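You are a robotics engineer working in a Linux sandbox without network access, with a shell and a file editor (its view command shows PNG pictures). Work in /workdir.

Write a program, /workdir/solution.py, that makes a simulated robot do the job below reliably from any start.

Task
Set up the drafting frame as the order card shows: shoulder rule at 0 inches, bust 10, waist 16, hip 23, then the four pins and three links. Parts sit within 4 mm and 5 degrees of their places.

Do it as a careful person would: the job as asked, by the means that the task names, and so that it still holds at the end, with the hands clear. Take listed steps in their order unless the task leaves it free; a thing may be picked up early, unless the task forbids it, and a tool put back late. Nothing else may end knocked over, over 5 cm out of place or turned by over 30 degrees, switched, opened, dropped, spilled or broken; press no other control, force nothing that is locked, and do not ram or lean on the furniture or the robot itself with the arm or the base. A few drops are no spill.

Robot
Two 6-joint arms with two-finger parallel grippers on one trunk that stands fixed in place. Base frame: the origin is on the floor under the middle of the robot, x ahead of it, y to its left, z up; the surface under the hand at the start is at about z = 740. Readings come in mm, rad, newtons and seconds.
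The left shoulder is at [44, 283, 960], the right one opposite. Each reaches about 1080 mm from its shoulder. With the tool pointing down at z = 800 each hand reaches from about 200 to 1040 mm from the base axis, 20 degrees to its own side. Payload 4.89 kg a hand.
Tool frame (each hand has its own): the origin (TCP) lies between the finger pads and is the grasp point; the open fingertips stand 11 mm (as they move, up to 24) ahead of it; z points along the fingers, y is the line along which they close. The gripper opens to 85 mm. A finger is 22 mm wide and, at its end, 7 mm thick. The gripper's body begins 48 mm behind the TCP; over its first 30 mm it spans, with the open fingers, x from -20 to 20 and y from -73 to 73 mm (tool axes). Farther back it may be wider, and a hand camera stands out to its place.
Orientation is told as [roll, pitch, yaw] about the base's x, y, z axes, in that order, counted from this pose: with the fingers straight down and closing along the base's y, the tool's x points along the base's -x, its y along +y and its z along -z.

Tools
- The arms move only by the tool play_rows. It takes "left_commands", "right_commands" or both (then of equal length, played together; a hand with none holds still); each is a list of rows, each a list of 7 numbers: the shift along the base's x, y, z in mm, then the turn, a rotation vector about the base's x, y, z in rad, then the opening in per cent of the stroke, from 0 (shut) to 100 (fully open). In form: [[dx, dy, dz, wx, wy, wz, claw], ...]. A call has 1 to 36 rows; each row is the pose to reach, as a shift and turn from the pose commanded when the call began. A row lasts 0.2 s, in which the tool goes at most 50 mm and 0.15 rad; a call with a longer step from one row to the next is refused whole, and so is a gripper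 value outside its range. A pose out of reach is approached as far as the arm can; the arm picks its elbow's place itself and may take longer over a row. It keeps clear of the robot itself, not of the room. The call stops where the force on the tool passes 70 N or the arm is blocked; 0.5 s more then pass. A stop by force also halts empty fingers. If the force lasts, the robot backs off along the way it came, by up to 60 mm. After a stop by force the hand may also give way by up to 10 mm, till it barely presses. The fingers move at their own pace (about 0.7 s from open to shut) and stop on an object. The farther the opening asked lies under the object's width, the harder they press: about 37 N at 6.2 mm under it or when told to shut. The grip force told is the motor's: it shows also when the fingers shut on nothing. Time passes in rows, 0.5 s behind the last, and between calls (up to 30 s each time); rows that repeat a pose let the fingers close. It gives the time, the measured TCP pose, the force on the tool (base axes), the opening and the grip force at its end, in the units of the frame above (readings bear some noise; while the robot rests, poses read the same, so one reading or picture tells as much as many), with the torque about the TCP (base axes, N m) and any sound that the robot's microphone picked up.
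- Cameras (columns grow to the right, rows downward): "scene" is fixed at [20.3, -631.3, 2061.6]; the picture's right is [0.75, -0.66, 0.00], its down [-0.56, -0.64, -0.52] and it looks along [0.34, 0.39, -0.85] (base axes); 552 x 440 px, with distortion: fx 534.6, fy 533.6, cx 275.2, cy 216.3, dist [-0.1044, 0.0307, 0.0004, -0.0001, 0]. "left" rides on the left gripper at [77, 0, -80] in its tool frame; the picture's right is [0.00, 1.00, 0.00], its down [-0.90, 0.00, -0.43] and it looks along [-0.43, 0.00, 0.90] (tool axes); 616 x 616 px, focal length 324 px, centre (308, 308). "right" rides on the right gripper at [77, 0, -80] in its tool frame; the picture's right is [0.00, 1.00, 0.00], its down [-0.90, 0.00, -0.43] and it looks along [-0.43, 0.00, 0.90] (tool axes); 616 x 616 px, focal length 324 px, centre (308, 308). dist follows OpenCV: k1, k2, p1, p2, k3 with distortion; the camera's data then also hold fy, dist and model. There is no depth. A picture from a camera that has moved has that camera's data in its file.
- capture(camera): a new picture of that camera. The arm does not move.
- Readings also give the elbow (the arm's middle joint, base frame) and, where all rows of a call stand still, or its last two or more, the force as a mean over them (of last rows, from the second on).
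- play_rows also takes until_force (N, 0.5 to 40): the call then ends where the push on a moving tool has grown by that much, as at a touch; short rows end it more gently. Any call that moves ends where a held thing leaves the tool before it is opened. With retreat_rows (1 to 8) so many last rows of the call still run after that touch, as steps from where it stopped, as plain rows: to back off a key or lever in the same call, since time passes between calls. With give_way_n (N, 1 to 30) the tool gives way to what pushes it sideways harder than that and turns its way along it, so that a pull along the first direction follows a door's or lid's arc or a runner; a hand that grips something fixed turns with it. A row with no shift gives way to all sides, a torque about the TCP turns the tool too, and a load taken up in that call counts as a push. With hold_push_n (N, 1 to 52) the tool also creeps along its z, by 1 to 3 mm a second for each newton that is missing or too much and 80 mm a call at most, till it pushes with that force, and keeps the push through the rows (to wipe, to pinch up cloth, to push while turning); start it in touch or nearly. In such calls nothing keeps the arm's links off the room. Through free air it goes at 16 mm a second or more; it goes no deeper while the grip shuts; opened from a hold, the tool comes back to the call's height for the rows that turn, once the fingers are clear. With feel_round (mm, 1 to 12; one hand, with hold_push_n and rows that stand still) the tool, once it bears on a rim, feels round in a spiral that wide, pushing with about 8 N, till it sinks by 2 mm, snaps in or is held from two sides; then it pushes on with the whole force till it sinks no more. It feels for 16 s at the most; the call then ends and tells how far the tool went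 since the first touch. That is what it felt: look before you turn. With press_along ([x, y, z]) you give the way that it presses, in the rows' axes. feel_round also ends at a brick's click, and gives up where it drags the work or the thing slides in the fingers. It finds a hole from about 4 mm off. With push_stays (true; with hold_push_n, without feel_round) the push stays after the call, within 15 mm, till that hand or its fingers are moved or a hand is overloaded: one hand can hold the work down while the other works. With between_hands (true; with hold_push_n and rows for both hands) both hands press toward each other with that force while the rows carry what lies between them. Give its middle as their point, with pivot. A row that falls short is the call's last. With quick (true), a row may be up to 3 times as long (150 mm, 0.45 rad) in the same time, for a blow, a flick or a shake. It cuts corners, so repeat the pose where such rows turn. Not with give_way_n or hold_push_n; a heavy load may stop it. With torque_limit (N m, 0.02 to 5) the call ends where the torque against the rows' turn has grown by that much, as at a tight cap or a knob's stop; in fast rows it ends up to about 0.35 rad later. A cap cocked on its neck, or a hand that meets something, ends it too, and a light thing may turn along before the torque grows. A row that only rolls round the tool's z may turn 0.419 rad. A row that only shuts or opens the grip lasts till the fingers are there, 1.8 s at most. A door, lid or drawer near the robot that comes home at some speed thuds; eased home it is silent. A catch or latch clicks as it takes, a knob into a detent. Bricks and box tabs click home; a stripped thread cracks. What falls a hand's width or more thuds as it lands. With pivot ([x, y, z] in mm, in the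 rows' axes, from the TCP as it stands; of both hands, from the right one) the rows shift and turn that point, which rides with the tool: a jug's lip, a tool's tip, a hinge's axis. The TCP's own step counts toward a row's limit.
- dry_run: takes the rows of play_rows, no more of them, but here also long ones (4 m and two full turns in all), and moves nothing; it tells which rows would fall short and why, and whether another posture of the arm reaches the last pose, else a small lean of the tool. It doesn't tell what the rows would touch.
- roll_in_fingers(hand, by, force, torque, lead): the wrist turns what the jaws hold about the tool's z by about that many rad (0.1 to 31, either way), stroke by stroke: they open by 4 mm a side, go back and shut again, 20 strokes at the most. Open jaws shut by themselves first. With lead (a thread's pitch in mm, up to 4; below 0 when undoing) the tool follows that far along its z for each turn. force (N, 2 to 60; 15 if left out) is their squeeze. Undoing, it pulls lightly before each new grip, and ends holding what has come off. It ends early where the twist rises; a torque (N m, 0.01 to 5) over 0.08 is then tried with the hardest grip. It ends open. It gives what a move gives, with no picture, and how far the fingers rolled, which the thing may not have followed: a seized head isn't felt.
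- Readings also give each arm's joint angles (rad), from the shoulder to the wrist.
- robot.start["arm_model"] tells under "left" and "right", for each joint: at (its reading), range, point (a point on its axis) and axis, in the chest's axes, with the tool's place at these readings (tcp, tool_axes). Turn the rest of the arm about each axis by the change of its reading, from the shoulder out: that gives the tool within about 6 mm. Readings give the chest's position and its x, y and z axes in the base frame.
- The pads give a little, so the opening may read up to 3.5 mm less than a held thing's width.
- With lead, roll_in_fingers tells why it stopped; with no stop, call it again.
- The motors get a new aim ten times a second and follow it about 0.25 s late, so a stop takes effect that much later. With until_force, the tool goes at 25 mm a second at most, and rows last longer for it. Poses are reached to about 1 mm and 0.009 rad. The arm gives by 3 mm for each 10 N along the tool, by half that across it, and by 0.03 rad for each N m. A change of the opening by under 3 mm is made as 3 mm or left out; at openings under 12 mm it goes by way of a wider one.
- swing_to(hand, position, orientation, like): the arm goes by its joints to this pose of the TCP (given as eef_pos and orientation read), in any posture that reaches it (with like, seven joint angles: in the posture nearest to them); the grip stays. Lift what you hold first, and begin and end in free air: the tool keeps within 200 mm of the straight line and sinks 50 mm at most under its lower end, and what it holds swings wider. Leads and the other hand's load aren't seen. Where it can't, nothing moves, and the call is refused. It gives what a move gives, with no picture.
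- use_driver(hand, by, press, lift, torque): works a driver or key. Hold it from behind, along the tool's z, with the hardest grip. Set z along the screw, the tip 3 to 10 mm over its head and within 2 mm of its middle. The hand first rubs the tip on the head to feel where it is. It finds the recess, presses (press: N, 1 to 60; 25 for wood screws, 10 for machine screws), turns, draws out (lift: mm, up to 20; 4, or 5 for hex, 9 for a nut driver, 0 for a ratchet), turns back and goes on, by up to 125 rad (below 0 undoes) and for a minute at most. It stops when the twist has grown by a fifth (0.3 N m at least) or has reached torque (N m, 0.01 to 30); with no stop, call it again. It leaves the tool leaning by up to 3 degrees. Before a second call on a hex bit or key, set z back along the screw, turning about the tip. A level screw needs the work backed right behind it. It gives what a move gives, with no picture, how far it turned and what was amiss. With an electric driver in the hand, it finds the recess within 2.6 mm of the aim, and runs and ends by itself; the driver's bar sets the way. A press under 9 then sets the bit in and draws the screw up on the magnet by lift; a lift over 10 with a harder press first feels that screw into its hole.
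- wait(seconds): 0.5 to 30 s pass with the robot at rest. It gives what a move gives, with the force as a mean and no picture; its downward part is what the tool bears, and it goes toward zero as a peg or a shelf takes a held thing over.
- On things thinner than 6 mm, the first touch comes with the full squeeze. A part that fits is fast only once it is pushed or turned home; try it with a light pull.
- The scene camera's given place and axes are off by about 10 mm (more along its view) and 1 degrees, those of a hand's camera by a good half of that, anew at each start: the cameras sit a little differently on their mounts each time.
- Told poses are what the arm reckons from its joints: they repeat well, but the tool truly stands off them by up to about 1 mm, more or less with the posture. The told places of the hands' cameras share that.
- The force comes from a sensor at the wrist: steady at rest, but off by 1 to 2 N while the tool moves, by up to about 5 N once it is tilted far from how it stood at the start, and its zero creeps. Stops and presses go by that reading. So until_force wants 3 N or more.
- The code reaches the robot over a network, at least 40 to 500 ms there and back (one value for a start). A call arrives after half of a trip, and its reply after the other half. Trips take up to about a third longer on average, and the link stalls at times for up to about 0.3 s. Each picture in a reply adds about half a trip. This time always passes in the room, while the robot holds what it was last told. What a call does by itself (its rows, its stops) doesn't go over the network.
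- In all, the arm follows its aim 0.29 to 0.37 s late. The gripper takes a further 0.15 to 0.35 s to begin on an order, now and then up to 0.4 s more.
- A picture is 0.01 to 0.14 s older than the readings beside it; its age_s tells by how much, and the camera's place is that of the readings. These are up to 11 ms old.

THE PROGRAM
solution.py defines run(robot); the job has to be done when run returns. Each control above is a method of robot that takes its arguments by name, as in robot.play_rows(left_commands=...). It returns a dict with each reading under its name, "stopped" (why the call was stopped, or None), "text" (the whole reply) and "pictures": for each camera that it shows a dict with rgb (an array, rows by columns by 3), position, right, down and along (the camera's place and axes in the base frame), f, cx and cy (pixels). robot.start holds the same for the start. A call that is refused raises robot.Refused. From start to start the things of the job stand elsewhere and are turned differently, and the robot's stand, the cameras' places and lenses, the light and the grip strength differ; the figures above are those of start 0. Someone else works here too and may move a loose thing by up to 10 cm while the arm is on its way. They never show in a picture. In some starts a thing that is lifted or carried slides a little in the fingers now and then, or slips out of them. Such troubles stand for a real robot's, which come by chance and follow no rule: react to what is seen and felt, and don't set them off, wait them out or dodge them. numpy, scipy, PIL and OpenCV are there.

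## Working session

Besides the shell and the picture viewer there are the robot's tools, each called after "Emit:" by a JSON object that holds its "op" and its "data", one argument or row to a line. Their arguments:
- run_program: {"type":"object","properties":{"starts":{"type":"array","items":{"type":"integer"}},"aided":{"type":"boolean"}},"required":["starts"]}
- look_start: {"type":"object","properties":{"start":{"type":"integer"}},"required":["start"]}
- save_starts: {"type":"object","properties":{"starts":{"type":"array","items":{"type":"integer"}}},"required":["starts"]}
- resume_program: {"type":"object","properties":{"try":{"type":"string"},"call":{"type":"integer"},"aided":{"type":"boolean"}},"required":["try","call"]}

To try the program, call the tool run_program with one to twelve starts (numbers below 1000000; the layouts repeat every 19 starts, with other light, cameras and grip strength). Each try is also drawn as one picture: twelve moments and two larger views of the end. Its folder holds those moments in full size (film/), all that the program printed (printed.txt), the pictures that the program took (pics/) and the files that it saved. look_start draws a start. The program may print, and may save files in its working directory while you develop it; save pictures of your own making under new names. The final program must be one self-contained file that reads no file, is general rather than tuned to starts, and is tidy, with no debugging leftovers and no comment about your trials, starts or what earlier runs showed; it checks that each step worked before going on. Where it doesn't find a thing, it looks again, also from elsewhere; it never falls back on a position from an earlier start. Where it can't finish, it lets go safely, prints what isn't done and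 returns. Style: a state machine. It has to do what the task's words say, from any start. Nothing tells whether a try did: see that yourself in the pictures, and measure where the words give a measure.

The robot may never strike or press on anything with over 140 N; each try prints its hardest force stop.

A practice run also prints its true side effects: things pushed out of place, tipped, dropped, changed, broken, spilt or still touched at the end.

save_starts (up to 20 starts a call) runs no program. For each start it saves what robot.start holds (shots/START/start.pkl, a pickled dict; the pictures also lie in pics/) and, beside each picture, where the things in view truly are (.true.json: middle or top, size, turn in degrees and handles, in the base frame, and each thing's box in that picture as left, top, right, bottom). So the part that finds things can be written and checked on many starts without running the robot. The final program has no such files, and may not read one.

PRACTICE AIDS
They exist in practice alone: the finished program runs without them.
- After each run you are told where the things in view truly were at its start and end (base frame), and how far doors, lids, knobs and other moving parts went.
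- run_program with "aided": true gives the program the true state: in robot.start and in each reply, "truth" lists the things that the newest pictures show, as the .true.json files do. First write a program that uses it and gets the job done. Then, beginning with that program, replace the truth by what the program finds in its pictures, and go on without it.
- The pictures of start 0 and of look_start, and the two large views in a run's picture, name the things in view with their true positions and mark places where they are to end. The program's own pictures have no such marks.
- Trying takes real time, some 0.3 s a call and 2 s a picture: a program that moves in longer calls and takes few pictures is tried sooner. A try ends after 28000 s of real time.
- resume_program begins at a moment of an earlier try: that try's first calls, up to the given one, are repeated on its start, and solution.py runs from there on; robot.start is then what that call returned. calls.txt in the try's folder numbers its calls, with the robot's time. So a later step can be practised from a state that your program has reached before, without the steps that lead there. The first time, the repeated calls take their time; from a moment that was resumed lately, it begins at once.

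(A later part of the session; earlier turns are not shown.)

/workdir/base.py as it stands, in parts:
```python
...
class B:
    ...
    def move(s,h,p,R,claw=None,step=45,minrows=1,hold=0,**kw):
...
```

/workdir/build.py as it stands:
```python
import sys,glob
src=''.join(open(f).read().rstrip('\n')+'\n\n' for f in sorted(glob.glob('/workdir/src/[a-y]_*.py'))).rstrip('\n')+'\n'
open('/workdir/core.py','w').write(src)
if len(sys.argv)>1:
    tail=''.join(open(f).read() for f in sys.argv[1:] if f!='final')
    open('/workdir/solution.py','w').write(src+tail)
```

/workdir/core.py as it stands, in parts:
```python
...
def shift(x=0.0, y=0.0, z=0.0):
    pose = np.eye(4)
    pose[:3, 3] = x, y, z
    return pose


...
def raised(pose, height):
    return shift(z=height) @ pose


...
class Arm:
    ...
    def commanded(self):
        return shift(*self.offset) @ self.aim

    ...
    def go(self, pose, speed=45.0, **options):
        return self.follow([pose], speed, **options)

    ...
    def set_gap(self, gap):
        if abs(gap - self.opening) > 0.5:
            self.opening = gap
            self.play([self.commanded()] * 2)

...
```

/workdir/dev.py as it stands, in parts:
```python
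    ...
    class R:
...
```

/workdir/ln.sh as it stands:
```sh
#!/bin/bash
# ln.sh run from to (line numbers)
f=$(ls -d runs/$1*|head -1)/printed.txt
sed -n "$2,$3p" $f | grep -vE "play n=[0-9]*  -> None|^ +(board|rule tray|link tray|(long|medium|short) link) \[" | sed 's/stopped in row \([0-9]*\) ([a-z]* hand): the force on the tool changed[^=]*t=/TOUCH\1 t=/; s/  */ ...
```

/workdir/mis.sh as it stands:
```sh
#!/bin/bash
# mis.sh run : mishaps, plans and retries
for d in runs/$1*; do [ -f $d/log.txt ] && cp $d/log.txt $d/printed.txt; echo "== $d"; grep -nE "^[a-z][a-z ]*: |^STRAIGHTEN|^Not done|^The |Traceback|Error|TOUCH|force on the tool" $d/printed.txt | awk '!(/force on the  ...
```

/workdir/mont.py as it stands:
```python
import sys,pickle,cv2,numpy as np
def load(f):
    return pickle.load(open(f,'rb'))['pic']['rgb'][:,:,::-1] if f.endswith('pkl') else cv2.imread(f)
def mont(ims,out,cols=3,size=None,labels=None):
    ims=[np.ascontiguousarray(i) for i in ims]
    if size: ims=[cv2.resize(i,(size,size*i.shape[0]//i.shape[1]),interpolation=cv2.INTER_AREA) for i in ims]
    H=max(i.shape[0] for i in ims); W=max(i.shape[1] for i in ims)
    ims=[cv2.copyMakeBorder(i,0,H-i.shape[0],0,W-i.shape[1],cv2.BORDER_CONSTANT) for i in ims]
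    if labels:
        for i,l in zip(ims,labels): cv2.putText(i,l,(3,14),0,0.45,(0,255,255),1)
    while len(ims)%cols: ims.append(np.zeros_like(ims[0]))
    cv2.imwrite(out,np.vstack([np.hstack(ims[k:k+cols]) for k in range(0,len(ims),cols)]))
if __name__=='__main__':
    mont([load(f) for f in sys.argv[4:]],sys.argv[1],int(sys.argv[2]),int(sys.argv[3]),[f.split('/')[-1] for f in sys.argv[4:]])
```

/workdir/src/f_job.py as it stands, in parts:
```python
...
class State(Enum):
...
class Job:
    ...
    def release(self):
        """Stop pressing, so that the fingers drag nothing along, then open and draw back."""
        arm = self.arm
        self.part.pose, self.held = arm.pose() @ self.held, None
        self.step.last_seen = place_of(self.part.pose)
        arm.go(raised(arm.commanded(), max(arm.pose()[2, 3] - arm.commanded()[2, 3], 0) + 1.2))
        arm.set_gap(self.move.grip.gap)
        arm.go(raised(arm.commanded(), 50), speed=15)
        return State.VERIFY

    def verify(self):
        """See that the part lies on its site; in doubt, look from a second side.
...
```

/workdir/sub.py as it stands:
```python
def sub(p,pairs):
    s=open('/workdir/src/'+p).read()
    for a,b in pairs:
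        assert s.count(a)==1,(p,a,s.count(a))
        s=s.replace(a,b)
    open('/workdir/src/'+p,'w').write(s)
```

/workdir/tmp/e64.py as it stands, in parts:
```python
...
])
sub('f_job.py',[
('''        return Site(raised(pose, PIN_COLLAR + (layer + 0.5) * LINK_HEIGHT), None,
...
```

```bash
cd /workdir && cat > tmp/card.py <<'EOF'
import json,glob,numpy as np
for s in range(19):
    T={}
    for f in glob.glob('shots/%d/pics/*.true.json'%s)+glob.glob('shots/%d/*.true.json'%s):
        d=json.load(open(f))
        for t in (d if isinstance(d,list) else d.get('things',[])): T[t['name']]=t
    b=T.get('drafting board'); c=T.get('order card')
    if b and c:
        a=np.radians(b['yaw']+90); R=np.array([[np.cos(a),np.sin(a)],[-np.sin(a),np.cos(a)]])
        a2=np.radians(c['yaw']+90); R2=np.array([[np.cos(a2),-np.sin(a2)],[np.sin(a2),np.cos(a2)]])
        ends=[R@(np.array(c['centre'][:2])+R2@(-c['size'][1]/2,w*c['size'][0]/2)-b['centre'][:2]) for w in (-1,1)]
        print(s,b['centre'],c['size'],np.round(ends).tolist())
    else: print(s,b and b['centre'],list(T))
EOF
python3 tmp/card.py; grep -h "card" runs/0{20,21}*/printed.txt | head -3; python3 - <<'EOF'
from off import *
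import glob
seen={}
for run in sorted(glob.glob('/workdir/runs/0[12]*')):
    s=int(run.split('start')[1])%19
    if s in seen: continue
    for f in sorted(glob.glob(run+'/v0[0-3]*.pkl')):
        d=pickle.load(open(f,'rb'))
        T={t['name']:t for t in d.get('truth') or []}
        b=T.get('drafting board'); c=T.get('order card')
        if b and c:
            a=np.radians(b['yaw']+90); R=np.array([[np.cos(a),np.sin(a)],[-np.sin(a),np.cos(a)]])
            a2=np.radians(c['yaw']+90); R2=np.array([[np.cos(a2),-np.sin(a2)],[np.sin(a2),np.cos(a2)]])
            ends=[R@(np.array(c['centre'][:2])+R2@(-c['size'][1]/2,w*c['size'][0]/2)-b['centre'][:2]) for w in (-1,1)]
            seen[s]=(b['centre'],c['size'],np.round(ends).tolist()); break
for s in sorted(seen): print(s,*seen[s])
EOF
```

```text
0 [609.0, 44.0, 754.0] [420.0, 193.0, 265.0] [[210.0, -185.0], [202.0, 235.0]]
1 [671.0, 61.0, 754.0] ['drafting board', 'white shoulder rule', 'width pin', 'yellow bust rule', 'green waist rule', 'blue hip rule', 'long link', 'short link', 'medium link', 'link board', 'rule board']
2 [611.0, 59.0, 754.0] ['drafting board', 'white shoulder rule', 'width pin', 'yellow bust rule', 'green waist rule', 'blue hip rule', 'long link', 'short link', 'medium link', 'link board']
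3 [707.0, 0.0, 754.0] ['drafting board', 'white shoulder rule', 'width pin', 'yellow bust rule', 'green waist rule', 'blue hip rule', 'long link', 'short link', 'medium link', 'link board', 'rule board']
4 [672.0, -38.0, 754.0] ['drafting board', 'white shoulder rule', 'width pin', 'yellow bust rule', 'green waist rule', 'blue hip rule', 'long link', 'short link', 'medium link', 'link board']
5 [713.0, -39.0, 754.0] ['drafting board', 'white shoulder rule', 'width pin', 'yellow bust rule', 'green waist rule', 'blue hip rule', 'long link', 'short link', 'medium link', 'link board', 'rule board']
6 [708.0, -107.0, 754.0] ['drafting board', 'white shoulder rule', 'width pin', 'yellow bust rule', 'green waist rule', 'blue hip rule', 'long link', 'short link', 'medium link', 'link board']
7 [652.0, 54.0, 754.0] ['drafting board', 'white shoulder rule', 'width pin', 'yellow bust rule', 'green waist rule', 'blue hip rule', 'long link', 'short link', 'medium link', 'link board']
8 [663.0, -50.0, 754.0] [420.0, 193.0, 265.0] [[208.0, -187.0], [244.0, 232.0]]
9 [766.0, 13.0, 754.0] ['drafting board', 'white shoulder rule', 'width pin', 'yellow bust rule', 'green waist rule', 'blue hip rule', 'long link', 'short link', 'medium link', 'rule board']
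10 [670.0, 17.0, 754.0] ['drafting board', 'white shoulder rule', 'width pin', 'yellow bust rule', 'green waist rule', 'blue hip rule', 'long link', 'short link', 'medium link', 'rule board', 'link board']
11 [810.0, -104.0, 754.0] ['drafting board', 'white shoulder rule', 'width pin', 'yellow bust rule', 'green waist rule', 'blue hip rule', 'long link', 'short link', 'medium link', 'link board']
12 [717.0, 48.0, 754.0] ['drafting board', 'white shoulder rule', 'width pin', 'yellow bust rule', 'green waist rule', 'blue hip rule', 'long link', 'short link', 'medium link', 'link board', 'rule board']
13 [755.0, -94.0, 754.0] ['drafting board', 'white shoulder rule', 'width pin', 'yellow bust rule', 'green waist rule', 'blue hip rule', 'long link', 'short link', 'medium link', 'link board', 'rule board']
14 [678.0, 63.0, 754.0] ['drafting board', 'white shoulder rule', 'width pin', 'yellow bust rule', 'green waist rule', 'blue hip rule', 'long link', 'short link', 'medium link', 'link board']
15 [717.0, 58.0, 754.0] ['drafting board', 'white shoulder rule', 'width pin', 'yellow bust rule', 'green waist rule', 'blue hip rule', 'long link', 'short link', 'medium link', 'rule board', 'link board']
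16 [766.0, 50.0, 754.0] ['drafting board', 'white shoulder rule', 'width pin', 'yellow bust rule', 'green waist rule', 'blue hip rule', 'long link', 'short link', 'medium link', 'link board']
17 [761.0, -85.0, 754.0] ['drafting board', 'white shoulder rule', 'width pin', 'yellow bust rule', 'green waist rule', 'blue hip rule', 'long link', 'short link', 'medium link', 'link board', 'rule board']
18 [718.0, -97.0, 754.0] ['drafting board', 'white shoulder rule', 'width pin', 'yellow bust rule', 'green waist rule', 'blue hip rule', 'long link', 'short link', 'medium link', 'link board', 'rule board']
0 [609.0, 44.0, 754.0] [420.0, 193.0, 265.0] [[210.0, -185.0], [202.0, 235.0]]
1 [671.0, 61.0, 754.0] [420.0, 193.0, 265.0] [[202.0, -225.0], [253.0, 192.0]]
2 [611.0, 59.0, 754.0] [420.0, 193.0, 265.0] [[211.0, -198.0], [298.0, 213.0]]
3 [707.0, 0.0, 754.0] [420.0, 193.0, 265.0] [[243.0, -167.0], [228.0, 253.0]]
4 [672.0, -38.0, 754.0] [420.0, 193.0, 265.0] [[242.0, -181.0], [242.0, 239.0]]
5 [713.0, -39.0, 754.0] [420.0, 193.0, 265.0] [[206.0, -179.0], [206.0, 241.0]]
6 [708.0, -107.0, 754.0] [420.0, 193.0, 265.0] [[238.0, -166.0], [260.0, 254.0]]
7 [652.0, 53.0, 754.0] [420.0, 193.0, 265.0] [[198.0, -248.0], [212.0, 172.0]]
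8 [663.0, -50.0, 754.0] [420.0, 193.0, 265.0] [[208.0, -187.0], [244.0, 232.0]]
9 [766.0, 13.0, 754.0] [420.0, 193.0, 265.0] [[267.0, -219.0], [223.0, 199.0]]
10 [670.0, 17.0, 754.0] [420.0, 193.0, 265.0] [[224.0, -186.0], [217.0, 234.0]]
11 [810.0, -104.0, 754.0] [420.0, 193.0, 265.0] [[220.0, -159.0], [249.0, 260.0]]
12 [717.0, 48.0, 754.0] [420.0, 193.0, 265.0] [[212.0, -269.0], [212.0, 151.0]]
13 [755.0, -94.0, 754.0] [420.0, 193.0, 265.0] [[269.0, -212.0], [233.0, 207.0]]
14 [678.0, 63.0, 754.0] [420.0, 193.0, 265.0] [[225.0, -249.0], [210.0, 171.0]]
15 [717.0, 58.0, 754.0] [420.0, 193.0, 265.0] [[221.0, -225.0], [214.0, 195.0]]
16 [766.0, 50.0, 754.0] [420.0, 193.0, 265.0] [[260.0, -203.0], [238.0, 217.0]]
17 [761.0, -85.0, 754.0] [420.0, 193.0, 265.0] [[227.0, -256.0], [249.0, 164.0]]
18 [718.0, -97.0, 754.0] [420.0, 193.0, 265.0] [[205.0, -186.0], [271.0, 229.0]]
```

```bash
cd /workdir && cat mkres.py; cat dev.py; cat tmp/stop1.py
```

```text
# mkres.py RUN_startN view [extra.py] : dev solution that resumes with the state at that view; prints the call number
import sys,glob,pickle,base64,subprocess,re,numpy as np
run=sorted(glob.glob('runs/%s*'%sys.argv[1]))[0]; n=int(sys.argv[2]); start=re.search(r'start(\d+)',run).group(1)
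D={}
for k in range(n,0,-1):
    d=pickle.load(open('%s/v%03d.pkl'%(run,k),'rb'))
    if k==n: last=d
    D.setdefault(d['side'],(d['corr'].tolist(),d['things'][0][1].tolist()))
    if len(D)==2: break
from core import shift,spin
B=re.findall(r'^    board \[([^]]*)\] r\[([^]]*)\]',open(run+'/printed.txt').read(),re.M)
for side,(p,r) in zip(('right','left'),B[-2:]):
    if side!=last['side'] and side in D and np.linalg.norm(np.array(D[side][1])[:3,3]-np.array(p.split(),float))>0.2:
        D[side]=(D[side][0],(shift(*map(float,p.split()))@spin('z',np.radians(float(r.split()[2])))).tolist())
S=pickle.load(open('shots/%s/start.pkl'%start,'rb'))
state=dict(arms=D,side=last['side'],things=[(a,None if b is None else b.tolist(),c) for a,b,c in last['things']],
           start={k:S[k] for k in ('arm_model','chest position')})
import json
js=json.dumps(state,default=lambda o:np.asarray(o).tolist())
tail='''
import json
STATE=json.loads(%r)
_Job=Job
class Job(_Job):
    def __init__(self, robot):
        for k, x in STATE['start'].items(): robot.start.setdefault(k, x)
        super().__init__(robot)
        for side, (c, b) in STATE['arms'].items():
            a = self.arms[side]; a.correction, a.board = np.array(c), np.array(b); a.opening = a.gap()
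        self.arm = self.arms[STATE['side']]
        named = {t.name: t for t in self.bench.things()}
        for name, pose, placed in STATE['things']:
            if name == 'pin':
                if pose is None: continue
                t = Thing('pin', 'pin', PIN); self.bench.pins.append(t)
            else: t = named[name]
            t.pose, t.placed = None if pose is None else np.array(pose), placed
        for s in self.steps:
            if s.kind == 'pin':
                if all(r.placed for r in self.bench.rules.values()):
                    s.part = next((p for p in self.bench.pins if p.placed and distance(p.pose, s.site().pose) < 8), None)
            s.done = bool(s.part and s.part.placed)
    def survey(self): return State.CHOOSE
'''%js
open('tmp/res_tail.py','w').write(tail)
subprocess.run(['python3','build.py','dev.py','tmp/res_tail.py']+sys.argv[3:])
caps=[l.split()[0] for l in open(run+'/calls.txt') if 'capture' in l]
print(run,'call',caps[n-1])


# ======================= DEV HOOKS
import pickle, time, os, traceback
np.set_printoptions(suppress=True, linewidth=220, precision=2)
def pp(p): return 'None' if p is None else '%s r%s' % (np.round(p[:3,3],1), np.round(Rotation.from_matrix(p[:3,:3]).as_euler('xyz',degrees=True),1))
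DEV = dict(n=0, truth=None, fits=[], job=None, stop=None)
_look = Arm.look
def look(self):
    robot = self.robot
    class R:
        def capture(s, camera):
            r = robot.capture(camera=camera); DEV['truth'] = r.get('truth'); DEV['pic'] = r['pictures'][camera]; return r
    self.robot = R()
    try: v = _look(self)
    finally: self.robot = robot
    DEV['n'] += 1; v.n = DEV['n']; job = DEV['job']
    pic = {k: x for k, x in DEV['pic'].items() if k != 'rgb'}
    pic['jpg'] = cv2.imencode('.png', DEV['pic']['rgb'])[1]
    pickle.dump(dict(pic=pic, told=v.told, corr=self.correction, gap=v.gap, tool=self.pose(), truth=DEV['truth'], side=self.side, state=DEV.get('state'),
                     step=job.step and job.step.name, held=job.held, part=job.part and job.part.name, target=job.target,
                     things=[(t.name, t.pose, t.placed) for t in job.bench.things()]), open('v%03d.pkl' % v.n, 'wb'))
    print('   [view %d %s]' % (v.n, self.side))
    return v
Arm.look = look
_play = Arm.play
def play(self, poses, **o):
    r = _play(self, poses, **o)
    e = inverse(self.commanded()) @ self.pose()
    if r or o or DEV.get('state') in ('ALIGN', 'LOWER', 'GRASP', 'PRESS', 'NUDGE'):
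        print('    play n=%d %s -> %s t=%.0f tcp %s err %s %s F %s gap %.1f' % (len(poses), o or '', r, self.reading['t'], np.round(place_of(self.pose()), 1), np.round(place_of(self.pose()) - place_of(poses[-1]), 1),
              np.round(1000 * turn_between(poses[-1], self.pose())), np.array(self.reading[self.side + '_contact_force']), self.gap()))
    return r
Arm.play = play
def fs(F): return ' '.join('%s:%d/%.2f' % (n, F.seen(n), F.support(n)) for n in np.unique(F.names))
_fit = fit
def fit(shape, views, *a, **k):
    F = _fit(shape, views, *a, **k); DEV['fits'].append((shape, views, F)); return F
def truth_of(name, near):
    key = {'pin': 'width pin', 'board': 'drafting board', 'rule tray': 'rule board', 'link tray': 'link board'}.get(name, name)
    c = [t for t in DEV['truth'] or [] if key in t['name']]
    if not c or near is None: return ''
    t = min(c, key=lambda t: np.linalg.norm(np.array(t['centre']) - near[:3, 3]))
    return 'TRUE %s turn %s tilt %s' % (t['centre'], t.get('yaw'), t.get('tilt'))
def wrap(cls, name, after):
    f = getattr(cls, name)
    def g(self, *a, **k):
        DEV['fits'] = []; t = time.process_time(); r = 'EXC'
        try:
            r = f(self, *a, **k); return r
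        finally:
            try: after(self, r, time.process_time() - t, *a)
            except Exception: traceback.print_exc()
    setattr(cls, name, g)
def best(): return DEV['fits'][0][2]
wrap(Job, 'measure_held', lambda s, r, t, v, *a: print('    held', r or '', pp(inverse(s.move.grip.pose) @ inverse(s.held) if 0 else s.move.grip.pose @ s.held), '| world', pp(s.arm.pose() @ s.held), '|', DEV['fits'] and fs(best()), DEV['fits'] and '%d/%.2f' % (len(DEV['fits']), max(s.part.shape.evidence(x[2]) for x in DEV['fits'])), truth_of(s.part.name, s.arm.pose() @ s.held)))
wrap(Job, 'site_in', lambda s, r, t, v, part, site, p: DEV['fits'] and print('    site', 'EXC' if isinstance(r, str) else pp(inverse(p) @ r), fs(best())))
_misfit = misfit
def misfit(part, a, b):
    r = _misfit(part, a, b); print('    misfit', np.round(r, 2), pp(inverse(b) @ a)); return r
wrap(Job, 'note_skew', lambda s, r, t, n, v: print('    skew', n, '%.1f' % s.skew(n)))
def upd(s, r, t, *a):
    print('    update %.1fs' % t)
    for x in s.things():
        if x.pose is not None and not x.placed and x.kind != 'fixture': print('      ', x.name, pp(x.pose), x.pose[:3, 2] if x.kind == 'pin' else '', truth_of(x.name, x.pose))
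wrap(Bench, 'update_slabs', upd); wrap(Bench, 'update_pins', upd)
wrap(Planner, 'plan', lambda s, r, t, part, *a: print('    plan %.1fs' % t, part.name, r if r is None or isinstance(r, str) else 'cost %.1f %s grip %s gap %d pick %s place %s entry %s' % (r.cost, r.arm.side, pp(r.grip.pose), r.grip.gap, pp(r.pick), pp(r.place), r.site.entry)))
wrap(Planner, 'nudge', lambda s, r, t, part, *a: print('nudge: %s' % part.name, r if r is None or isinstance(r, str) else '%s tip %s by %s' % (r[0].side, np.round(place_of(r[1][0]) - place_of(part.pose) - (0, 0, 23.7)), np.round(place_of(r[1][-1]) - place_of(r[1][0]))), pp(part.pose), '%.1fs' % t))
_calibrate = calibrate
def calibrate(v, s):
    r = _calibrate(v, s); print('    calib', len(v), pp(r[0]), r[1:]); return r
wrap(Bench, 'find_board', lambda s, r, t, *a: print('    board', pp(r), truth_of('board', r)))
_refit = Bench.refit
def refit(self, part, views, *a, **k):
    F = _refit(self, part, views, *a, **k)
    if DEV.get('state') in ('APPROACH', 'VERIFY', 'INSPECT', 'STRAIGHTEN'): print('    refit', part.name, pp(F.pose), fs(F), truth_of(part.name, F.pose))
    return F
Bench.refit = refit
for st in State:
    if hasattr(Job, st.name.lower()):
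        def mk(st, f):
            def g(self):
                DEV['state'] = st.name
                print('%s %s t=%.0f' % (st.name, self.step.name if self.step and st is not State.CHOOSE else '', self.arm.reading['t']))
                try: return f(self)
                except (Mishap, self.robot.Refused): raise
                except Exception: print(traceback.format_exc()); raise
            return g
        setattr(Job, st.name.lower(), mk(st, getattr(Job, st.name.lower())))
def run(robot):
    import contextlib, re
    t = time.time()
    with open('log.txt', 'w', buffering=1) as f, contextlib.redirect_stdout(f):
        DEV['job'] = job = Job(robot)
        try: job.run()
        except Exception: print(traceback.format_exc())
        print('real', time.time() - t, 'cpu', time.process_time())
    for line in open('log.txt'):
        if re.match(r'[a-z][a-z ]*: |Not done|The |Traceback|\w*Error', line): print(re.sub(r'stopped in row \d+ |; the commanded.*', '', line.strip())[:90])

_choose = Job.choose
def choose(self):
    DEV['chosen'] = DEV.get('chosen', 0) + 1
    return State.FINISH if DEV['chosen'] > 1 else _choose(self)
Job.choose = choose
```

Emit:
{"op": "save_starts", "data": {
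  "starts": [126,131]
}}

```text
shots/126: start.pkl, pics/000_scene.true.json, pics/000_right.true.json, pics/000_left.true.json
shots/131: start.pkl, pics/000_scene.true.json, pics/000_right.true.json, pics/000_left.true.json
```

```bash
cd /workdir && python3 mkres.py 021_start126 199
```

```text
runs/021_start126 call 568
```

Emit:
{"op": "resume_program", "data": {
  "try": "021_start126",
  "call": 568,
  "aided": true
}}

```text
start 126: the program ran to its end; ended at 1687 s after 331 calls; force stops 0; side effects: none; picture: runs/023_start126/film.png
truly, at the start (base frame, mm): drafting board middle [717.0, 49.0, 754.0], turned -90.0 degrees; white shoulder rule middle [706.0, 489.0, 757.0], turned -89.0 degrees; width pin middle [582.0, -544.0, 748.0], turned -3.0 degrees; yellow bust rule middle [690.0, 609.0, 757.0], turned 96.0 degrees; width pin middle [660.0, -478.0, 768.0], turned 89.0 degrees; green waist rule middle [707.0, 427.0, 757.0], turned -89.0 degrees; width pin middle [708.0, -547.0, 748.0], turned -2.0 degrees; blue hip rule middle [705.0, 551.0, 757.0], turned -89.0 degrees; width pin middle [780.0, -481.0, 768.0], turned 89.0 degrees; long link middle [723.0, -333.0, 760.0], turned -1.0 degrees; short link middle [722.0, -383.0, 760.0], turned -1.0 degrees; medium link middle [721.0, -433.0, 760.0], turned -1.0 degrees; link board middle [721.0, -411.0, 748.0], turned -91.0 degrees; rule board middle [706.0, 520.0, 746.0], turned -89.0 degrees
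truly, at the end (base frame, mm): drafting board middle [717.0, 49.0, 754.0], turned -90.0 degrees; white shoulder rule middle [726.0, 340.0, 759.0], turned -90.0 degrees; width pin middle [799.0, -67.0, 776.0], turned -120.0 degrees; yellow bust rule middle [725.0, 87.0, 759.0], turned -90.0 degrees; green waist rule middle [725.0, -66.0, 759.0], turned -90.0 degrees; width pin middle [875.0, -245.0, 776.0], turned 135.0 degrees; blue hip rule middle [723.0, -244.0, 759.0], turned -90.0 degrees; short link middle [825.0, 10.0, 787.0], turned 71.0 degrees; medium link middle [837.0, -156.0, 778.0], turned -67.0 degrees; rule board middle [706.0, 520.0, 746.0], turned -89.0 degrees
short link: it does not lie where it was put
short link: it is no longer where it was
short link: it does not lie where it was put
nudge: short link right tip [  3. -24.   3.] by [-24.   2.   0.] [726.4   7.  752.9] r[50.
short link: fell short
short link: it does not lie where it was put
short link: it does not lie where it was put
nudge: short link left tip [ -5. -59.   1.] by [31.  2.  0.] [661.  195.  759.9] r[-61.4  
short link: it does not lie where it was put
The drafting frame is set up.
```

```bash
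cd /workdir && ./mis.sh 023 >/dev/null; W=230 ./ln.sh 023_start126 1 400 | grep -vE "^ (refit (pin|waist|hip|bust|shoulder|long|medium)|site|skew|misfit)" | head -150
```

```text
CHOOSE t=1062
FIND short link t=1062
 [view 1 right]
 [view 2 right]
 update 6.9s
PLAN short link t=1066
 plan 0.1s short link cost 12.1 right grip [0 -17.9 0 ] r[90.1 0 -180 ] gap 17 pick [721.2 -390 763.8] r[-89.9 0.3 11.2] place [667.1 8.8 767.7] r[-50 0 89.7] entry 0.0
APPROACH short link t=1066
 [view 3 right]
 refit short link [721.7 -390.1 763.8] r[-89.8 0.6 11.1] far end:14/1.00 near end:14/1.00 side:118/1.00 T [722, -391, 766] turn 11.0 tilt 90
 refit short link [721.7 -390.1 764.1] r[-89.9 0.9 11.1] far end:14/1.00 near end:14/1.00 side:118/1.00 T [722, -391, 766] turn 11.0 tilt 90
 refit short link [721.7 -390.1 763.9] r[-89.9 0.7 11.1] far end:14/1.00 near end:14/1.00 side:118/1.00 T [722, -391, 766] turn 11.0 tilt 90
 refit short link [720.2 -385.5 759.4] r[0 0 11.2] far end:23/0.04 near end:23/0.22 side:93/0.63 T [722, -391, 766] turn 11.0 tilt 90
 refit short link [721.1 -390.2 759.3] r[0 0 11.2] far end:23/0.00 near end:23/0.39 side:81/0.00 T [722, -391, 766] turn 11.0 tilt 90
GRASP short link t=1075
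 play n=11 {'until_force': 6} -> None t=1079 tcp [722 -389.7 782.1] err [0.1 0.4 0.3] [-7 0 -7] F [0.6 0.4 0.2] gap 16.8
 [view 4 right]
 held [-0.3 0.4 0 ] r[-0.1 -0.1 -0.6] | world [721.2 -390 789.8] r[-89.9 0.3 10.8] | near end:14/1.00 side:52/1.00 1/1.00 T [721, -390, 792] turn 11.0 tilt 90
CARRY short link t=1083
ALIGN short link t=1088
 [view 5 right]
 held [2 0.4 0 ] r[0.4 0 -0.2] | world [666.8 11.8 777.9] r[-49.5 0.6 89.5] | near end:23/0.74 side:54/0.59 8/0.87 T [668, 9, 779] turn 89.0 tilt 50
LOWER short link t=1088
 play n=6 {'until_force': 6} -> TOUCH5 t=1091 tcp [678.6 9.7 787 ] err [-0.3 0.7 7.4] [-4 -3 -7] F [0.6 0.2 1.8] gap 8.8
 [view 6 right]
 held [1.4 -1.6 0.1] r[0.7 -0.2 -2 ] | world [668.1 11.1 774.5] r[-49.4 -0.8 88.5] | near end:23/0.43 side:54/0.54 43/0.86 T [668, 9, 775] turn 89.0 tilt 50
RELEASE short link t=1091
VERIFY short link t=1096
 [view 7 right]
 refit short link [666.9 8.7 775.2] r[-51.4 -0.9 88.5] near end:23/0.39 side:72/0.72 T [661, 9, 774] turn 89.0 tilt 90
 refit short link [664.7 7.9 770.7] r[-49.4 -1.3 88.3] near end:23/0.43 side:75/0.69 T [661, 9, 774] turn 89.0 tilt 90
 refit short link [664.9 8 770.9] r[-49.4 -0.8 88.5] near end:23/0.43 side:75/0.69 T [661, 9, 774] turn 89.0 tilt 90
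 refit short link [668.4 12 767.7] r[0 0 88.9] near end:23/0.30 side:77/0.49 T [661, 9, 774] turn 89.0 tilt 90
 refit short link [668.4 9.2 767.7] r[0 0 88.9] near end:23/0.35 side:79/0.49 T [661, 9, 774] turn 89.0 tilt 90
short link: it does not lie where it was put
RECOVER short link t=1096
FIND short link t=1099
 [view 8 right]
 [view 9 right]
 update 7.6s
 [view 10 right]
 [view 11 right]
 update 4.8s
 [view 12 right]
 [view 13 right]
 update 6.2s
PLAN short link t=1129
INSPECT short link t=1129
 [view 14 right]
 [view 15 right]
 [view 16 right]
 [view 17 right]
 [view 18 left]
 [view 19 left]
CHOOSE t=1157
PLAN short link t=1157
 plan 0.1s short link cost 8.9 right grip [0 15.1 0.9] r[-93.3 0 -180 ] gap 24 pick [660.8 8.2 772.2] r[86.7 0 89 ] place [666.7 8.2 768.1] r[50 0 89.7] entry 0.0
APPROACH short link t=1151
 [view 20 right]
 refit short link [660.9 9.5 771.3] r[87 0.3 89 ] far end:14/1.00 near end:14/1.00 side:109/0.95 T [661, 9, 774] turn 89.0 tilt 90
 refit short link [661 9.5 770.8] r[86.8 0 89 ] far end:14/1.00 near end:14/1.00 side:99/0.97 T [661, 9, 774] turn 89.0 tilt 90
 refit short link [661 9.5 771 ] r[86.8 0.1 89 ] far end:14/1.00 near end:14/1.00 side:99/0.97 T [661, 9, 774] turn 89.0 tilt 90
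 refit short link [665.8 9.1 767.7] r[0 0 88.9] far end:23/0.00 near end:23/0.30 side:118/0.53 T [661, 9, 774] turn 89.0 tilt 90
 refit short link [660 9.2 767.8] r[0 0 88] far end:23/0.04 near end:23/0.48 side:118/0.16 T [661, 9, 774] turn 89.0 tilt 90
GRASP short link t=1167
 play n=11 {'until_force': 6} -> None t=1171 tcp [661 9.8 786.7] err [0 0.3 0.6] [2 3 -5] F [0.7 0.3 0.4] gap 24.4
 [view 21 right]
 held [-0.7 -0.4 0.6] r[0 0.2 -0.6] | world [661.1 9.3 797.1] r[87 0.6 88.9] | near end:14/1.00 side:51/1.00 1/1.00 T [661, 9, 800] turn 89.0 tilt 90
CARRY short link t=1175
ALIGN short link t=1178
 [view 22 right]
 held [10.3 1.6 0.7] r[-2 0.2 2.9] | world [666.5 20.4 779.5] r[47.8 -2.7 91.5] | far end:4/1.00 near end:23/0.43 side:57/0.39 43/0.80 T [665, 9, 780] turn 90.0 tilt 127
LOWER short link t=1178
 play n=7 {'until_force': 6} -> TOUCH6 t=1181 tcp [658.1 9.8 784.7] err [0.6 0.5 8.7] [-5 -1 -8] F [0.5 0.4 1.2] gap 9.2
 [view 23 right]
 held [8.9 1.5 0.8] r[-2.2 0.4 1.8] | world [666.9 18.6 774.5] r[47.7 -1.4 90.9] | near end:23/0.83 side:49/0.94 1/0.85 T [666, 9, 775] turn 90.0 tilt 127
RELEASE short link t=1181
VERIFY short link t=1186
 [view 24 right]
 refit short link [670.9 15.1 770.2] r[62.1 -1.8 90.9] near end:23/0.70 side:56/0.98 T [673, 9, 774] turn 90.0 tilt 90
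 refit short link [672.4 20.5 762.4] r[47.7 -1.9 91.3] near end:13/0.08 side:60/0.75 T [673, 9, 774] turn 90.0 tilt 90
 refit short link [664.7 11.1 776.4] r[47.7 -1.4 90.9] near end:23/0.13 side:66/0.53 T [673, 9, 774] turn 90.0 tilt 90
 refit short link [664.5 17.1 767.8] r[0 0 90.1] near end:23/0.17 side:72/0.46 T [673, 9, 774] turn 90.0 tilt 90
 refit short link [673.6 13.7 767.9] r[0 0 90.8] near end:23/0.04 side:71/0.54 T [673, 9, 774] turn 90.0 tilt 90
PLAN short link t=1186
 plan 0.1s short link cost 8.9 right grip [0 12.8 6.8] r[-117.9 0 -180 ] gap 31 pick [670.9 15.1 770.2] r[62.1 -1.8 90.9] place [667.1 8.8 767.7] r[50 0 89.7] entry 0.0
APPROACH short link t=1186
 [view 25 right]
 refit short link [673 20.1 772.9] r[86.6 -1.9 90 ] far end:14/0.29 near end:14/0.00 side:111/0.94 T [673, 9, 774] turn 90.0 tilt 90
 refit short link [669.8 14.7 764.3] r[62.2 -2.8 90.3] far end:23/0.13 near end:14/0.00 side:98/0.44 T [673, 9, 774] turn 90.0 tilt 90
 refit short link [672.2 17.8 767 ] r[62.1 -4.1 92.3] far end:23/0.17 near end:12/0.42 side:110/0.21 T [673, 9, 774] turn 90.0 tilt 90
 refit short link [667.9 16.8 767.6] r[0 0 90.9] far end:23/0.22 near end:23/0.04 side:118/0.31 T [673, 9, 774] turn 90.0 tilt 90
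 refit short link [674.2 17.4 767.6] r[0 0 89.6] far end:23/0.39 near end:23/0.00 side:118/0.23 T [673, 9, 774] turn 90.0 tilt 90
short link: it is no longer where it was
RECOVER short link t=1189
FIND short link t=1192
 [view 26 right]
 [view 27 right]
 update 6.9s
PLAN short link t=1198
 plan 0.1s short link cost 8.9 right grip [0 15.4 0 ] r[-90.1 0 -180 ] gap 23 pick [672.7 9.1 771.8] r[89.9 0.3 90 ] place [667.1 8.8 767.7] r[50 0 89.7] entry 0.0
APPROACH short link t=1198
 [view 28 right]
 refit short link [672.9 9.6 772 ] r[88.4 0.8 90 ] far end:14/1.00 near end:14/1.00 side:118/0.92 T [673, 9, 774] turn 90.0 tilt 90
 refit short link [672.6 9.6 772 ] r[89.9 0.9 90 ] far end:14/1.00 near end:14/1.00 side:118/0.92 T [673, 9, 774] turn 90.0 tilt 90
 refit short link [672.6 9.6 771.9] r[89.9 0.8 90 ] far end:14/1.00 near end:14/1.00 side:118/0.92 T [673, 9, 774] turn 90.0 tilt 90
 refit short link [674.6 9.1 767.9] r[0 0 89.3] far end:23/0.04 near end:23/0.35 side:118/0.29 T [673, 9, 774] turn 90.0 tilt 90
 refit short link [674.6 9.1 768 ] r[0 0 89.3] far end:23/0.04 near end:23/0.35 side:118/0.27 T [673, 9, 774] turn 90.0 tilt 90
GRASP short link t=1209
 play n=11 {'until_force': 6} -> None t=1213 tcp [672.5 10.5 787.1] err [-0.1 0.7 -0.1] [5 -2 -3] F [1 0.8 0 ] gap 22.8
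 [view 29 right]
 held [-0.9 0.2 0 ] r[0.4 0.1 0.4] | world [672.9 9.1 798 ] r[89.9 0.4 89.9] | near end:14/1.00 side:51/1.00 1/1.00 T [673, 9, 800] turn 90.0 tilt 90
CARRY short link t=1217
ALIGN short link t=1220
 [view 30 right]
 held [-14.6 0.5 0.4] r[-0.1 -0.2 -1.4] | world [667 -5.1 778.2] r[49.4 0.9 88.3] | far end:5/0.00 near end:23/0.43 side:63/0.33 43/0.49 T [666, 9, 779] turn 90.0 tilt 130
LOWER short link t=1220
 play n=6 {'until_force': 6} -> TOUCH6 t=1222 tcp [657.2 9.5 784.4] err [0 -0.5 7.8] [-1 -2 -0] F [0.3 1 1.6] gap 9.2
 [view 31 right]
 held [-14.6 0.5 0.4] r[-0.1 -0.2 -1.4] | world [667 -5.1 773.5] r[49.4 1.2 88.3] | far end:15/0.13 near end:23/0.48 side:71/0.35 43/0.40 T [666, 9, 775] turn 90.0 tilt 130
RELEASE short link t=1222
VERIFY short link t=1228
 [view 32 right]
 refit short link [668.8 -2.6 773.1] r[45.1 1.4 89.3] near end:23/0.39 side:81/0.68 T [675, 9, 774] turn 90.0 tilt 90
 refit short link [663.2 2.5 783.3] r[49.4 1.9 89 ] near end:23/0.26 side:70/0.70 T [675, 9, 774] turn 90.0 tilt 90
 refit short link [671.8 -0.7 769 ] r[49.3 1.8 87.7] near end:23/0.61 side:78/0.33 T [675, 9, 774] turn 90.0 tilt 90
 refit short link [667.2 -5.3 767.7] r[0 0 90.1] near end:23/0.35 side:86/0.49 T [675, 9, 774] turn 90.0 tilt 90
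 refit short link [667.2 -3 767.7] r[0 0 90.1] near end:23/0.22 side:84/0.48 T [675, 9, 774] turn 90.0 tilt 90
short link: it does not lie where it was put
RECOVER short link t=1228
FIND short link t=1231
 [view 33 right]
 [view 34 right]
 update 7.5s
 [view 35 right]
 [view 36 right]
 update 4.5s
 [view 37 right]
 [view 38 right]
 update 6.3s
PLAN short link t=1261
INSPECT short link t=1261
 [view 39 right]
 [view 40 right]
 [view 41 right]
 [view 42 right]
 [view 43 left]
 [view 44 left]
 [view 45 left]
CHOOSE t=1293
```

```bash
cd /workdir && cat > tmp/e67.py <<'EOF'
from sub import sub
sub('f_job.py',[
("""        \"\"\"Stop pressing, so that the fingers drag nothing along, then open and draw back.\"\"\"
""","""        \"\"\"Stop pressing, so that the fingers drag nothing along, then open and draw them up along their pads.\"\"\"
"""),
("""        arm.set_gap(self.move.grip.gap)
        arm.go(raised(arm.commanded(), 50), speed=15)
        return State.VERIFY
""","""        arm.set_gap(self.move.grip.gap)
        closing = arm.commanded()[:3, 1]
        arm.go(shift(*50 * ((0, 0, 1) - closing[2] * closing)) @ arm.commanded(), speed=15)
        return State.VERIFY
"""),
])
EOF
PYTHONPATH=. python3 tmp/e67.py && python3 build.py && python3 mkres.py 021_start126 199; W=230 ./ln.sh 023_start126 400 900 | grep -vE "^ (refit (pin|waist|hip|bust|shoulder|long|medium)|site|skew|misfit|\[view|update)" | head -90;  grep -n -B6 -A6 "fell short" runs/023_start126/printed.txt | cut -c1-220
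```

```text
runs/021_start126 call 568
CHOOSE t=1441
PLAN short link t=1441
 plan 0.1s short link cost 8.9 right grip [0 15.3 0.1] r[-90.3 0 -180 ] gap 23 pick [723.6 7.1 772.1] r[89.7 0.3 89.3] place [716.7 8 768.1] r[50 0 89.7] entry 0.0
APPROACH short link t=1430
 refit short link [723.9 8.1 771.7] r[88.9 0.6 89.3] far end:14/1.00 near end:14/1.00 side:118/0.99 T [724, 8, 774] turn 89.0 tilt 90
 refit short link [723.8 8.1 771.7] r[89.7 0.6 89.3] far end:14/1.00 near end:14/1.00 side:118/0.99 T [724, 8, 774] turn 89.0 tilt 90
 refit short link [723.8 8.1 771.7] r[89.7 0.6 89.3] far end:14/1.00 near end:14/1.00 side:118/0.99 T [724, 8, 774] turn 89.0 tilt 90
 refit short link [722 7.7 767.7] r[0 0 87] far end:23/0.00 near end:23/0.39 side:112/0.22 T [724, 8, 774] turn 89.0 tilt 90
 refit short link [722.9 7.6 767.7] r[0 0 88.2] far end:23/0.00 near end:23/0.39 side:118/0.12 T [724, 8, 774] turn 89.0 tilt 90
GRASP short link t=1450
 play n=11 {'until_force': 6} -> None t=1455 tcp [724.5 7.9 786.9] err [0.7 -0.3 -0.1] [3 0 -7] F [0.9 0.8 0.1] gap 22.8
 held [-0.1 0 0 ] r[0 0.1 0.1] | world [724.3 7.7 797.9] r[89.7 0.3 89 ] | near end:14/1.00 side:51/1.00 1/1.00 T [724, 8, 800] turn 89.0 tilt 90
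CARRY short link t=1459
ALIGN short link t=1462
 held [-0.1 0 0 ] r[0 0.1 0.1] | world [717.6 8.8 777.6] r[49.8 -0.1 89.5] | far end:8/0.00 near end:23/0.61 side:63/0.37 43/0.45 T [717, 9, 778] turn 90.0 tilt 130
LOWER short link t=1462
 play n=6 {'until_force': 6} -> TOUCH5 t=1464 tcp [707.6 8.9 785.6] err [0.1 0.1 8 ] [-4 -7 -4] F [0.6 0.9 0.3] gap 8.8
 held [-4.6 0.2 0.2] r[-0.9 0.3 -1.6] | world [717.6 4.2 774.2] r[48.8 1.7 88.5] | far end:7/0.14 near end:23/0.74 side:64/0.36 43/0.47 T [717, 8, 775] turn 90.0 tilt 130
RELEASE short link t=1464
VERIFY short link t=1470
 refit short link [719.5 2.9 775.3] r[47.7 1.4 89 ] near end:23/0.22 side:71/0.72 T [726, 8, 774] turn 90.0 tilt 90
 refit short link [718.2 3.3 777.7] r[48.8 1.4 89 ] near end:23/0.13 side:71/0.73 T [726, 8, 774] turn 90.0 tilt 90
 refit short link [721.5 2.1 772.1] r[48.6 1.2 89 ] near end:23/0.22 side:75/0.67 T [726, 8, 774] turn 90.0 tilt 90
 refit short link [718.9 4 767.7] r[0 0 89.7] near end:23/0.26 side:80/0.47 T [726, 8, 774] turn 90.0 tilt 90
 refit short link [718.8 1.9 767.7] r[0 0 89.7] near end:23/0.26 side:81/0.46 T [726, 8, 774] turn 90.0 tilt 90
short link: it does not lie where it was put
RECOVER short link t=1470
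FIND short link t=1473
PLAN short link t=1479
INSPECT short link t=1479
CHOOSE t=1512
PLAN short link t=1512
 plan 0.2s short link cost 9.4 left grip [0 -15.3 0.2] r[-90.8 0 0 ] gap 23 pick [725.8 7.8 772.4] r[-89.2 0.3 89.7] place [667.7 208.2 758.1] r[-50 0 89.7] entry 0.0
APPROACH short link t=1512
 refit short link [725.4 7.4 773 ] r[-88.4 0 89.6] far end:14/1.00 near end:14/0.86 side:118/0.99 T [726, 8, 774] turn 90.0 tilt 90
 refit short link [725.6 7.4 773 ] r[-89.2 0 89.6] far end:14/1.00 near end:14/0.86 side:118/0.99 T [726, 8, 774] turn 90.0 tilt 90
 refit short link [725.6 7.4 773 ] r[-89.3 0 89.7] far end:14/1.00 near end:14/0.86 side:118/0.99 T [726, 8, 774] turn 90.0 tilt 90
 refit short link [727.7 8.1 768.2] r[0 0 92.2] far end:23/0.30 near end:23/0.13 side:95/0.23 T [726, 8, 774] turn 90.0 tilt 90
 refit short link [726.9 8.2 768.3] r[0 0 91.6] far end:23/0.26 near end:23/0.17 side:112/0.12 T [726, 8, 774] turn 90.0 tilt 90
GRASP short link t=1515
 play n=11 {'until_force': 6} -> None t=1520 tcp [725.1 6.6 788.3] err [-0.5 -0.8 0 ] [-6 5 1] F [-0.9 -0.9 0.3] gap 23.2
 held [0.8 -0.1 0.3] r[-0.4 0 0 ] | world [724.2 7.4 798.7] r[-89.3 0.3 89.7] | far end:14/1.00 side:55/1.00 1/1.00 T [725, 8, 800] turn 90.0 tilt 90
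CARRY short link t=1523
ALIGN short link t=1526
 held [-13.3 0.1 0.4] r[1 -0.1 -1.9] | world [666.3 192.7 767.7] r[-48.3 -1.5 88.6] | far end:23/0.43 side:58/0.43 43/0.55 T [668, 208, 769] turn 90.0 tilt 50
LOWER short link t=1526
 play n=6 {'until_force': 6} -> TOUCH4 t=1529 tcp [676.6 206.2 778.5] err [-0.9 -1.2 10.5] [0 7 3] F [-0.8 -3.3 5 ] gap 8.8
 held [-13.3 0.2 0.5] r[1.5 -0.1 -2.6] | world [666.1 192.6 766.9] r[-47.7 -2 88.2] | far end:23/0.78 side:53/0.43 43/0.55 T [668, 208, 768] turn 90.0 tilt 50
RELEASE short link t=1529
VERIFY short link t=1534
 refit short link [661 195 759.9] r[-61.4 -1.3 89 ] far end:23/0.96 side:62/0.95 T [660, 208, 764] turn 90.0 tilt 90
 refit short link [662.2 192.6 767.2] r[-47.7 -2.4 88.7] far end:23/0.00 side:57/0.49 T [660, 208, 764] turn 90.0 tilt 90
 refit short link [657.6 192.8 758 ] r[-47.7 -0.8 89.4] far end:23/0.00 side:61/0.49 T [660, 208, 764] turn 90.0 tilt 90
 refit short link [670.4 193 763.2] r[0.2 3.1 91.5] far end:23/0.22 side:65/0.42 T [660, 208, 764] turn 90.0 tilt 90
 refit short link [660.3 196.1 763.1] r[0 3.1 89.4] far end:23/0.30 near end:1/0.00 side:69/0.26 T [660, 208, 764] turn 90.0 tilt 90
PLAN short link t=1534
 plan 0.1s short link None
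NUDGE short link t=1534
nudge: short link left tip [-5 -59 1] by [31 2 0] [661 195 759.9] r[-61.4 -1.3 89 ] 0.4s
 play n=7 {'until_force': 4} -> TOUCH3 t=1545 tcp [655.4 134.3 797.7] err [-0.6 -1.4 19.3] [3 -2 -3] F [-0.9 -0.8 1.1] gap 0.0
 play n=8 {'hold_push_n': 6} -> None t=1547 tcp [685.6 135.5 797.7] err [-1.1 -2 -0.1] [1 -4 -7] F [-3.5 -0.9 5.4] gap 0.0
FIND short link t=1549
PLAN short link t=1555
INSPECT short link t=1555
CHOOSE t=1578
PLAN short link t=1578
 plan 0.1s short link cost 9.1 left grip [0 15.4 0 ] r[90.2 0 0 ] gap 23 pick [675.1 207.6 764 ] r[89.8 0.9 99.4] place [716.7 8 768.1] r[50 0 89.7] entry 0.0
APPROACH short link t=1578
 refit short link [674.5 207.7 763 ] r[92.7 0.4 99.4] far end:14/1.00 near end:14/0.71 side:118/0.97 T [676, 209, 764] turn 99.0 tilt 90
 refit short link [675 207.7 763.5] r[89.8 0 99.4] far end:14/1.00 near end:14/0.79 side:118/0.98 T [676, 209, 764] turn 99.0 tilt 90
 refit short link [675 207.7 763.5] r[89.8 0 99.4] far end:14/1.00 near end:14/0.79 side:118/0.98 T [676, 209, 764] turn 99.0 tilt 90
 refit short link [676 208.8 758 ] r[0 0 96.5] far end:23/0.35 near end:23/0.09 side:118/0.30 T [676, 209, 764] turn 99.0 tilt 90
 refit short link [673.9 208.4 758.1] r[0 0 98.6] far end:23/0.39 near end:23/0.13 side:118/0.23 T [676, 209, 764] turn 99.0 tilt 90
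GRASP short link t=1582
 play n=11 {'until_force': 6} -> None t=1587 tcp [674.2 206.6 778.1] err [-0.8 -1.1 -0.8] [-1 2 -5] F [-2.1 -0.5 4.7] gap 23.2
 held [0.6 0 0.1] r[0 0.1 -3.4] | world [673.7 206.9 787.1] r[90 3.4 99.2] | far end:14/1.00 side:50/1.00 1/1.00 T [674, 209, 782] turn 99.0 tilt 89
CARRY short link t=1591
ALIGN short link t=1594
 held [5.3 0 0.1] r[0.3 0.6 -3.8] | world [716.7 10.5 778.9] r[50.2 1.6 89.8] | far end:23/0.35 side:59/0.47 43/0.52 T [720, 8, 775] turn 91.0 tilt 130
LOWER short link t=1594
 play n=7 {'until_force': 6} -> TOUCH4 t=1596 tcp [707 4.2 790.1] err [0 -2.1 12.9] [-13 -6 3] F [-4.1 0.3 -0.7] gap 9.2
 held [5 -0.1 0.1] r[0.4 0.6 -4.3] | world [716.7 10 778.5] r[50.1 1.8 89.7] | far end:23/0.48 side:63/0.48 43/0.48 T [720, 7, 775] turn 91.0 tilt 130
RELEASE short link t=1596
VERIFY short link t=1602
 refit short link [721.1 8.2 780.2] r[46.8 4.3 92.4] far end:23/0.39 near end:23/0.39 side:72/0.14 T [711, 8, 768] turn 90.0 tilt 180
 refit short link [724.8 12.1 769.8] r[50.3 4 93.1] far end:23/0.52 near end:16/0.19 side:62/0.06 T [711, 8, 768] turn 90.0 tilt 180
 refit short link [715.7 7 779.4] r[50.1 1.7 89.7] far end:23/0.39 side:65/0.12 T [711, 8, 768] turn 90.0 tilt 180
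short link: it does not lie where it was put
RECOVER short link t=1602
FIND short link t=1605
277-    refit short link [713.8   9.4 767.7] r[ 0.  -0.  89.3] near end:23/0.39 side:74/0.50 TRUE [723.0, 9.0, 774.0] turn 89.0 tilt 90
278-PLAN short link t=1322
279-    plan 0.1s short link None
280-NUDGE short link t=1322
281-nudge: short link right tip [  3. -24.   3.] by [-24.   2.   0.] [726.4   7.  752.9] r[50.4  0.4 89.3] 1.4s
282-    play n=6  -> None t=1326 tcp [729.5 -17.1 824.6] err [-0.1  0.3 -0.1] [ 2. -2. -5.] F [0.5 0.3 0.1] gap 0.0
283:    play n=1  -> fell short t=1327 tcp [733.  -17.2 807. ] err [ 3.4  0.2 11.3] [  2. -14.  -5.] F [ 3.4 -0.9 20.5] gap 0.0
284:short link: fell short
285-RECOVER short link t=1327
286:    play n=4  -> fell short t=1331 tcp [729.  -16.9 837.9] err [ -4.    0.3 -11.3] [ 2. -2. -5.] F [ 0.7  0.4 -0.7] gap 30.0
287-FIND short link t=1331
288-   [view 51 right]
289-   [view 52 right]
290-    update 6.3s
291-       short link [720.5   9.2 772.1] r[89.8  0.1 87. ]  TRUE [721.0, 9.0, 774.0] turn 87.0 tilt 90
292-PLAN short link t=1337
```

Emit:
{"op": "resume_program", "data": {
  "try": "021_start126",
  "call": 568,
  "aided": true
}}

```text
start 126: the program ran to its end; ended at 1269 s after 113 calls; force stops 0; side effects: none; picture: runs/024_start126/film.png
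truly, at the start (base frame, mm): drafting board middle [717.0, 49.0, 754.0], turned -90.0 degrees; white shoulder rule middle [706.0, 489.0, 757.0], turned -89.0 degrees; width pin middle [582.0, -544.0, 748.0], turned -3.0 degrees; yellow bust rule middle [690.0, 609.0, 757.0], turned 96.0 degrees; width pin middle [660.0, -478.0, 768.0], turned 89.0 degrees; green waist rule middle [707.0, 427.0, 757.0], turned -89.0 degrees; width pin middle [708.0, -547.0, 748.0], turned -2.0 degrees; blue hip rule middle [705.0, 551.0, 757.0], turned -89.0 degrees; width pin middle [780.0, -481.0, 768.0], turned 89.0 degrees; long link middle [723.0, -333.0, 760.0], turned -1.0 degrees; short link middle [722.0, -383.0, 760.0], turned -1.0 degrees; medium link middle [721.0, -433.0, 760.0], turned -1.0 degrees; link board middle [721.0, -411.0, 748.0], turned -91.0 degrees; rule board middle [706.0, 520.0, 746.0], turned -89.0 degrees
truly, at the end (base frame, mm): drafting board middle [717.0, 49.0, 754.0], turned -90.0 degrees; white shoulder rule middle [726.0, 340.0, 759.0], turned -90.0 degrees; width pin middle [800.0, -67.0, 776.0], turned -120.0 degrees; yellow bust rule middle [725.0, 87.0, 759.0], turned -90.0 degrees; width pin middle [851.0, 86.0, 776.0], turned -43.0 degrees; green waist rule middle [725.0, -66.0, 759.0], turned -90.0 degrees; width pin middle [875.0, -245.0, 776.0], turned 135.0 degrees; blue hip rule middle [723.0, -244.0, 759.0], turned -90.0 degrees; long link middle [826.0, 212.0, 778.0], turned -79.0 degrees; short link middle [825.0, 10.0, 787.0], turned 71.0 degrees; medium link middle [837.0, -156.0, 778.0], turned -67.0 degrees; rule board middle [706.0, 520.0, 746.0], turned -89.0 degrees
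short link: it is no longer where it was
short link: the part is not between the fingers
The drafting frame is set up.
```

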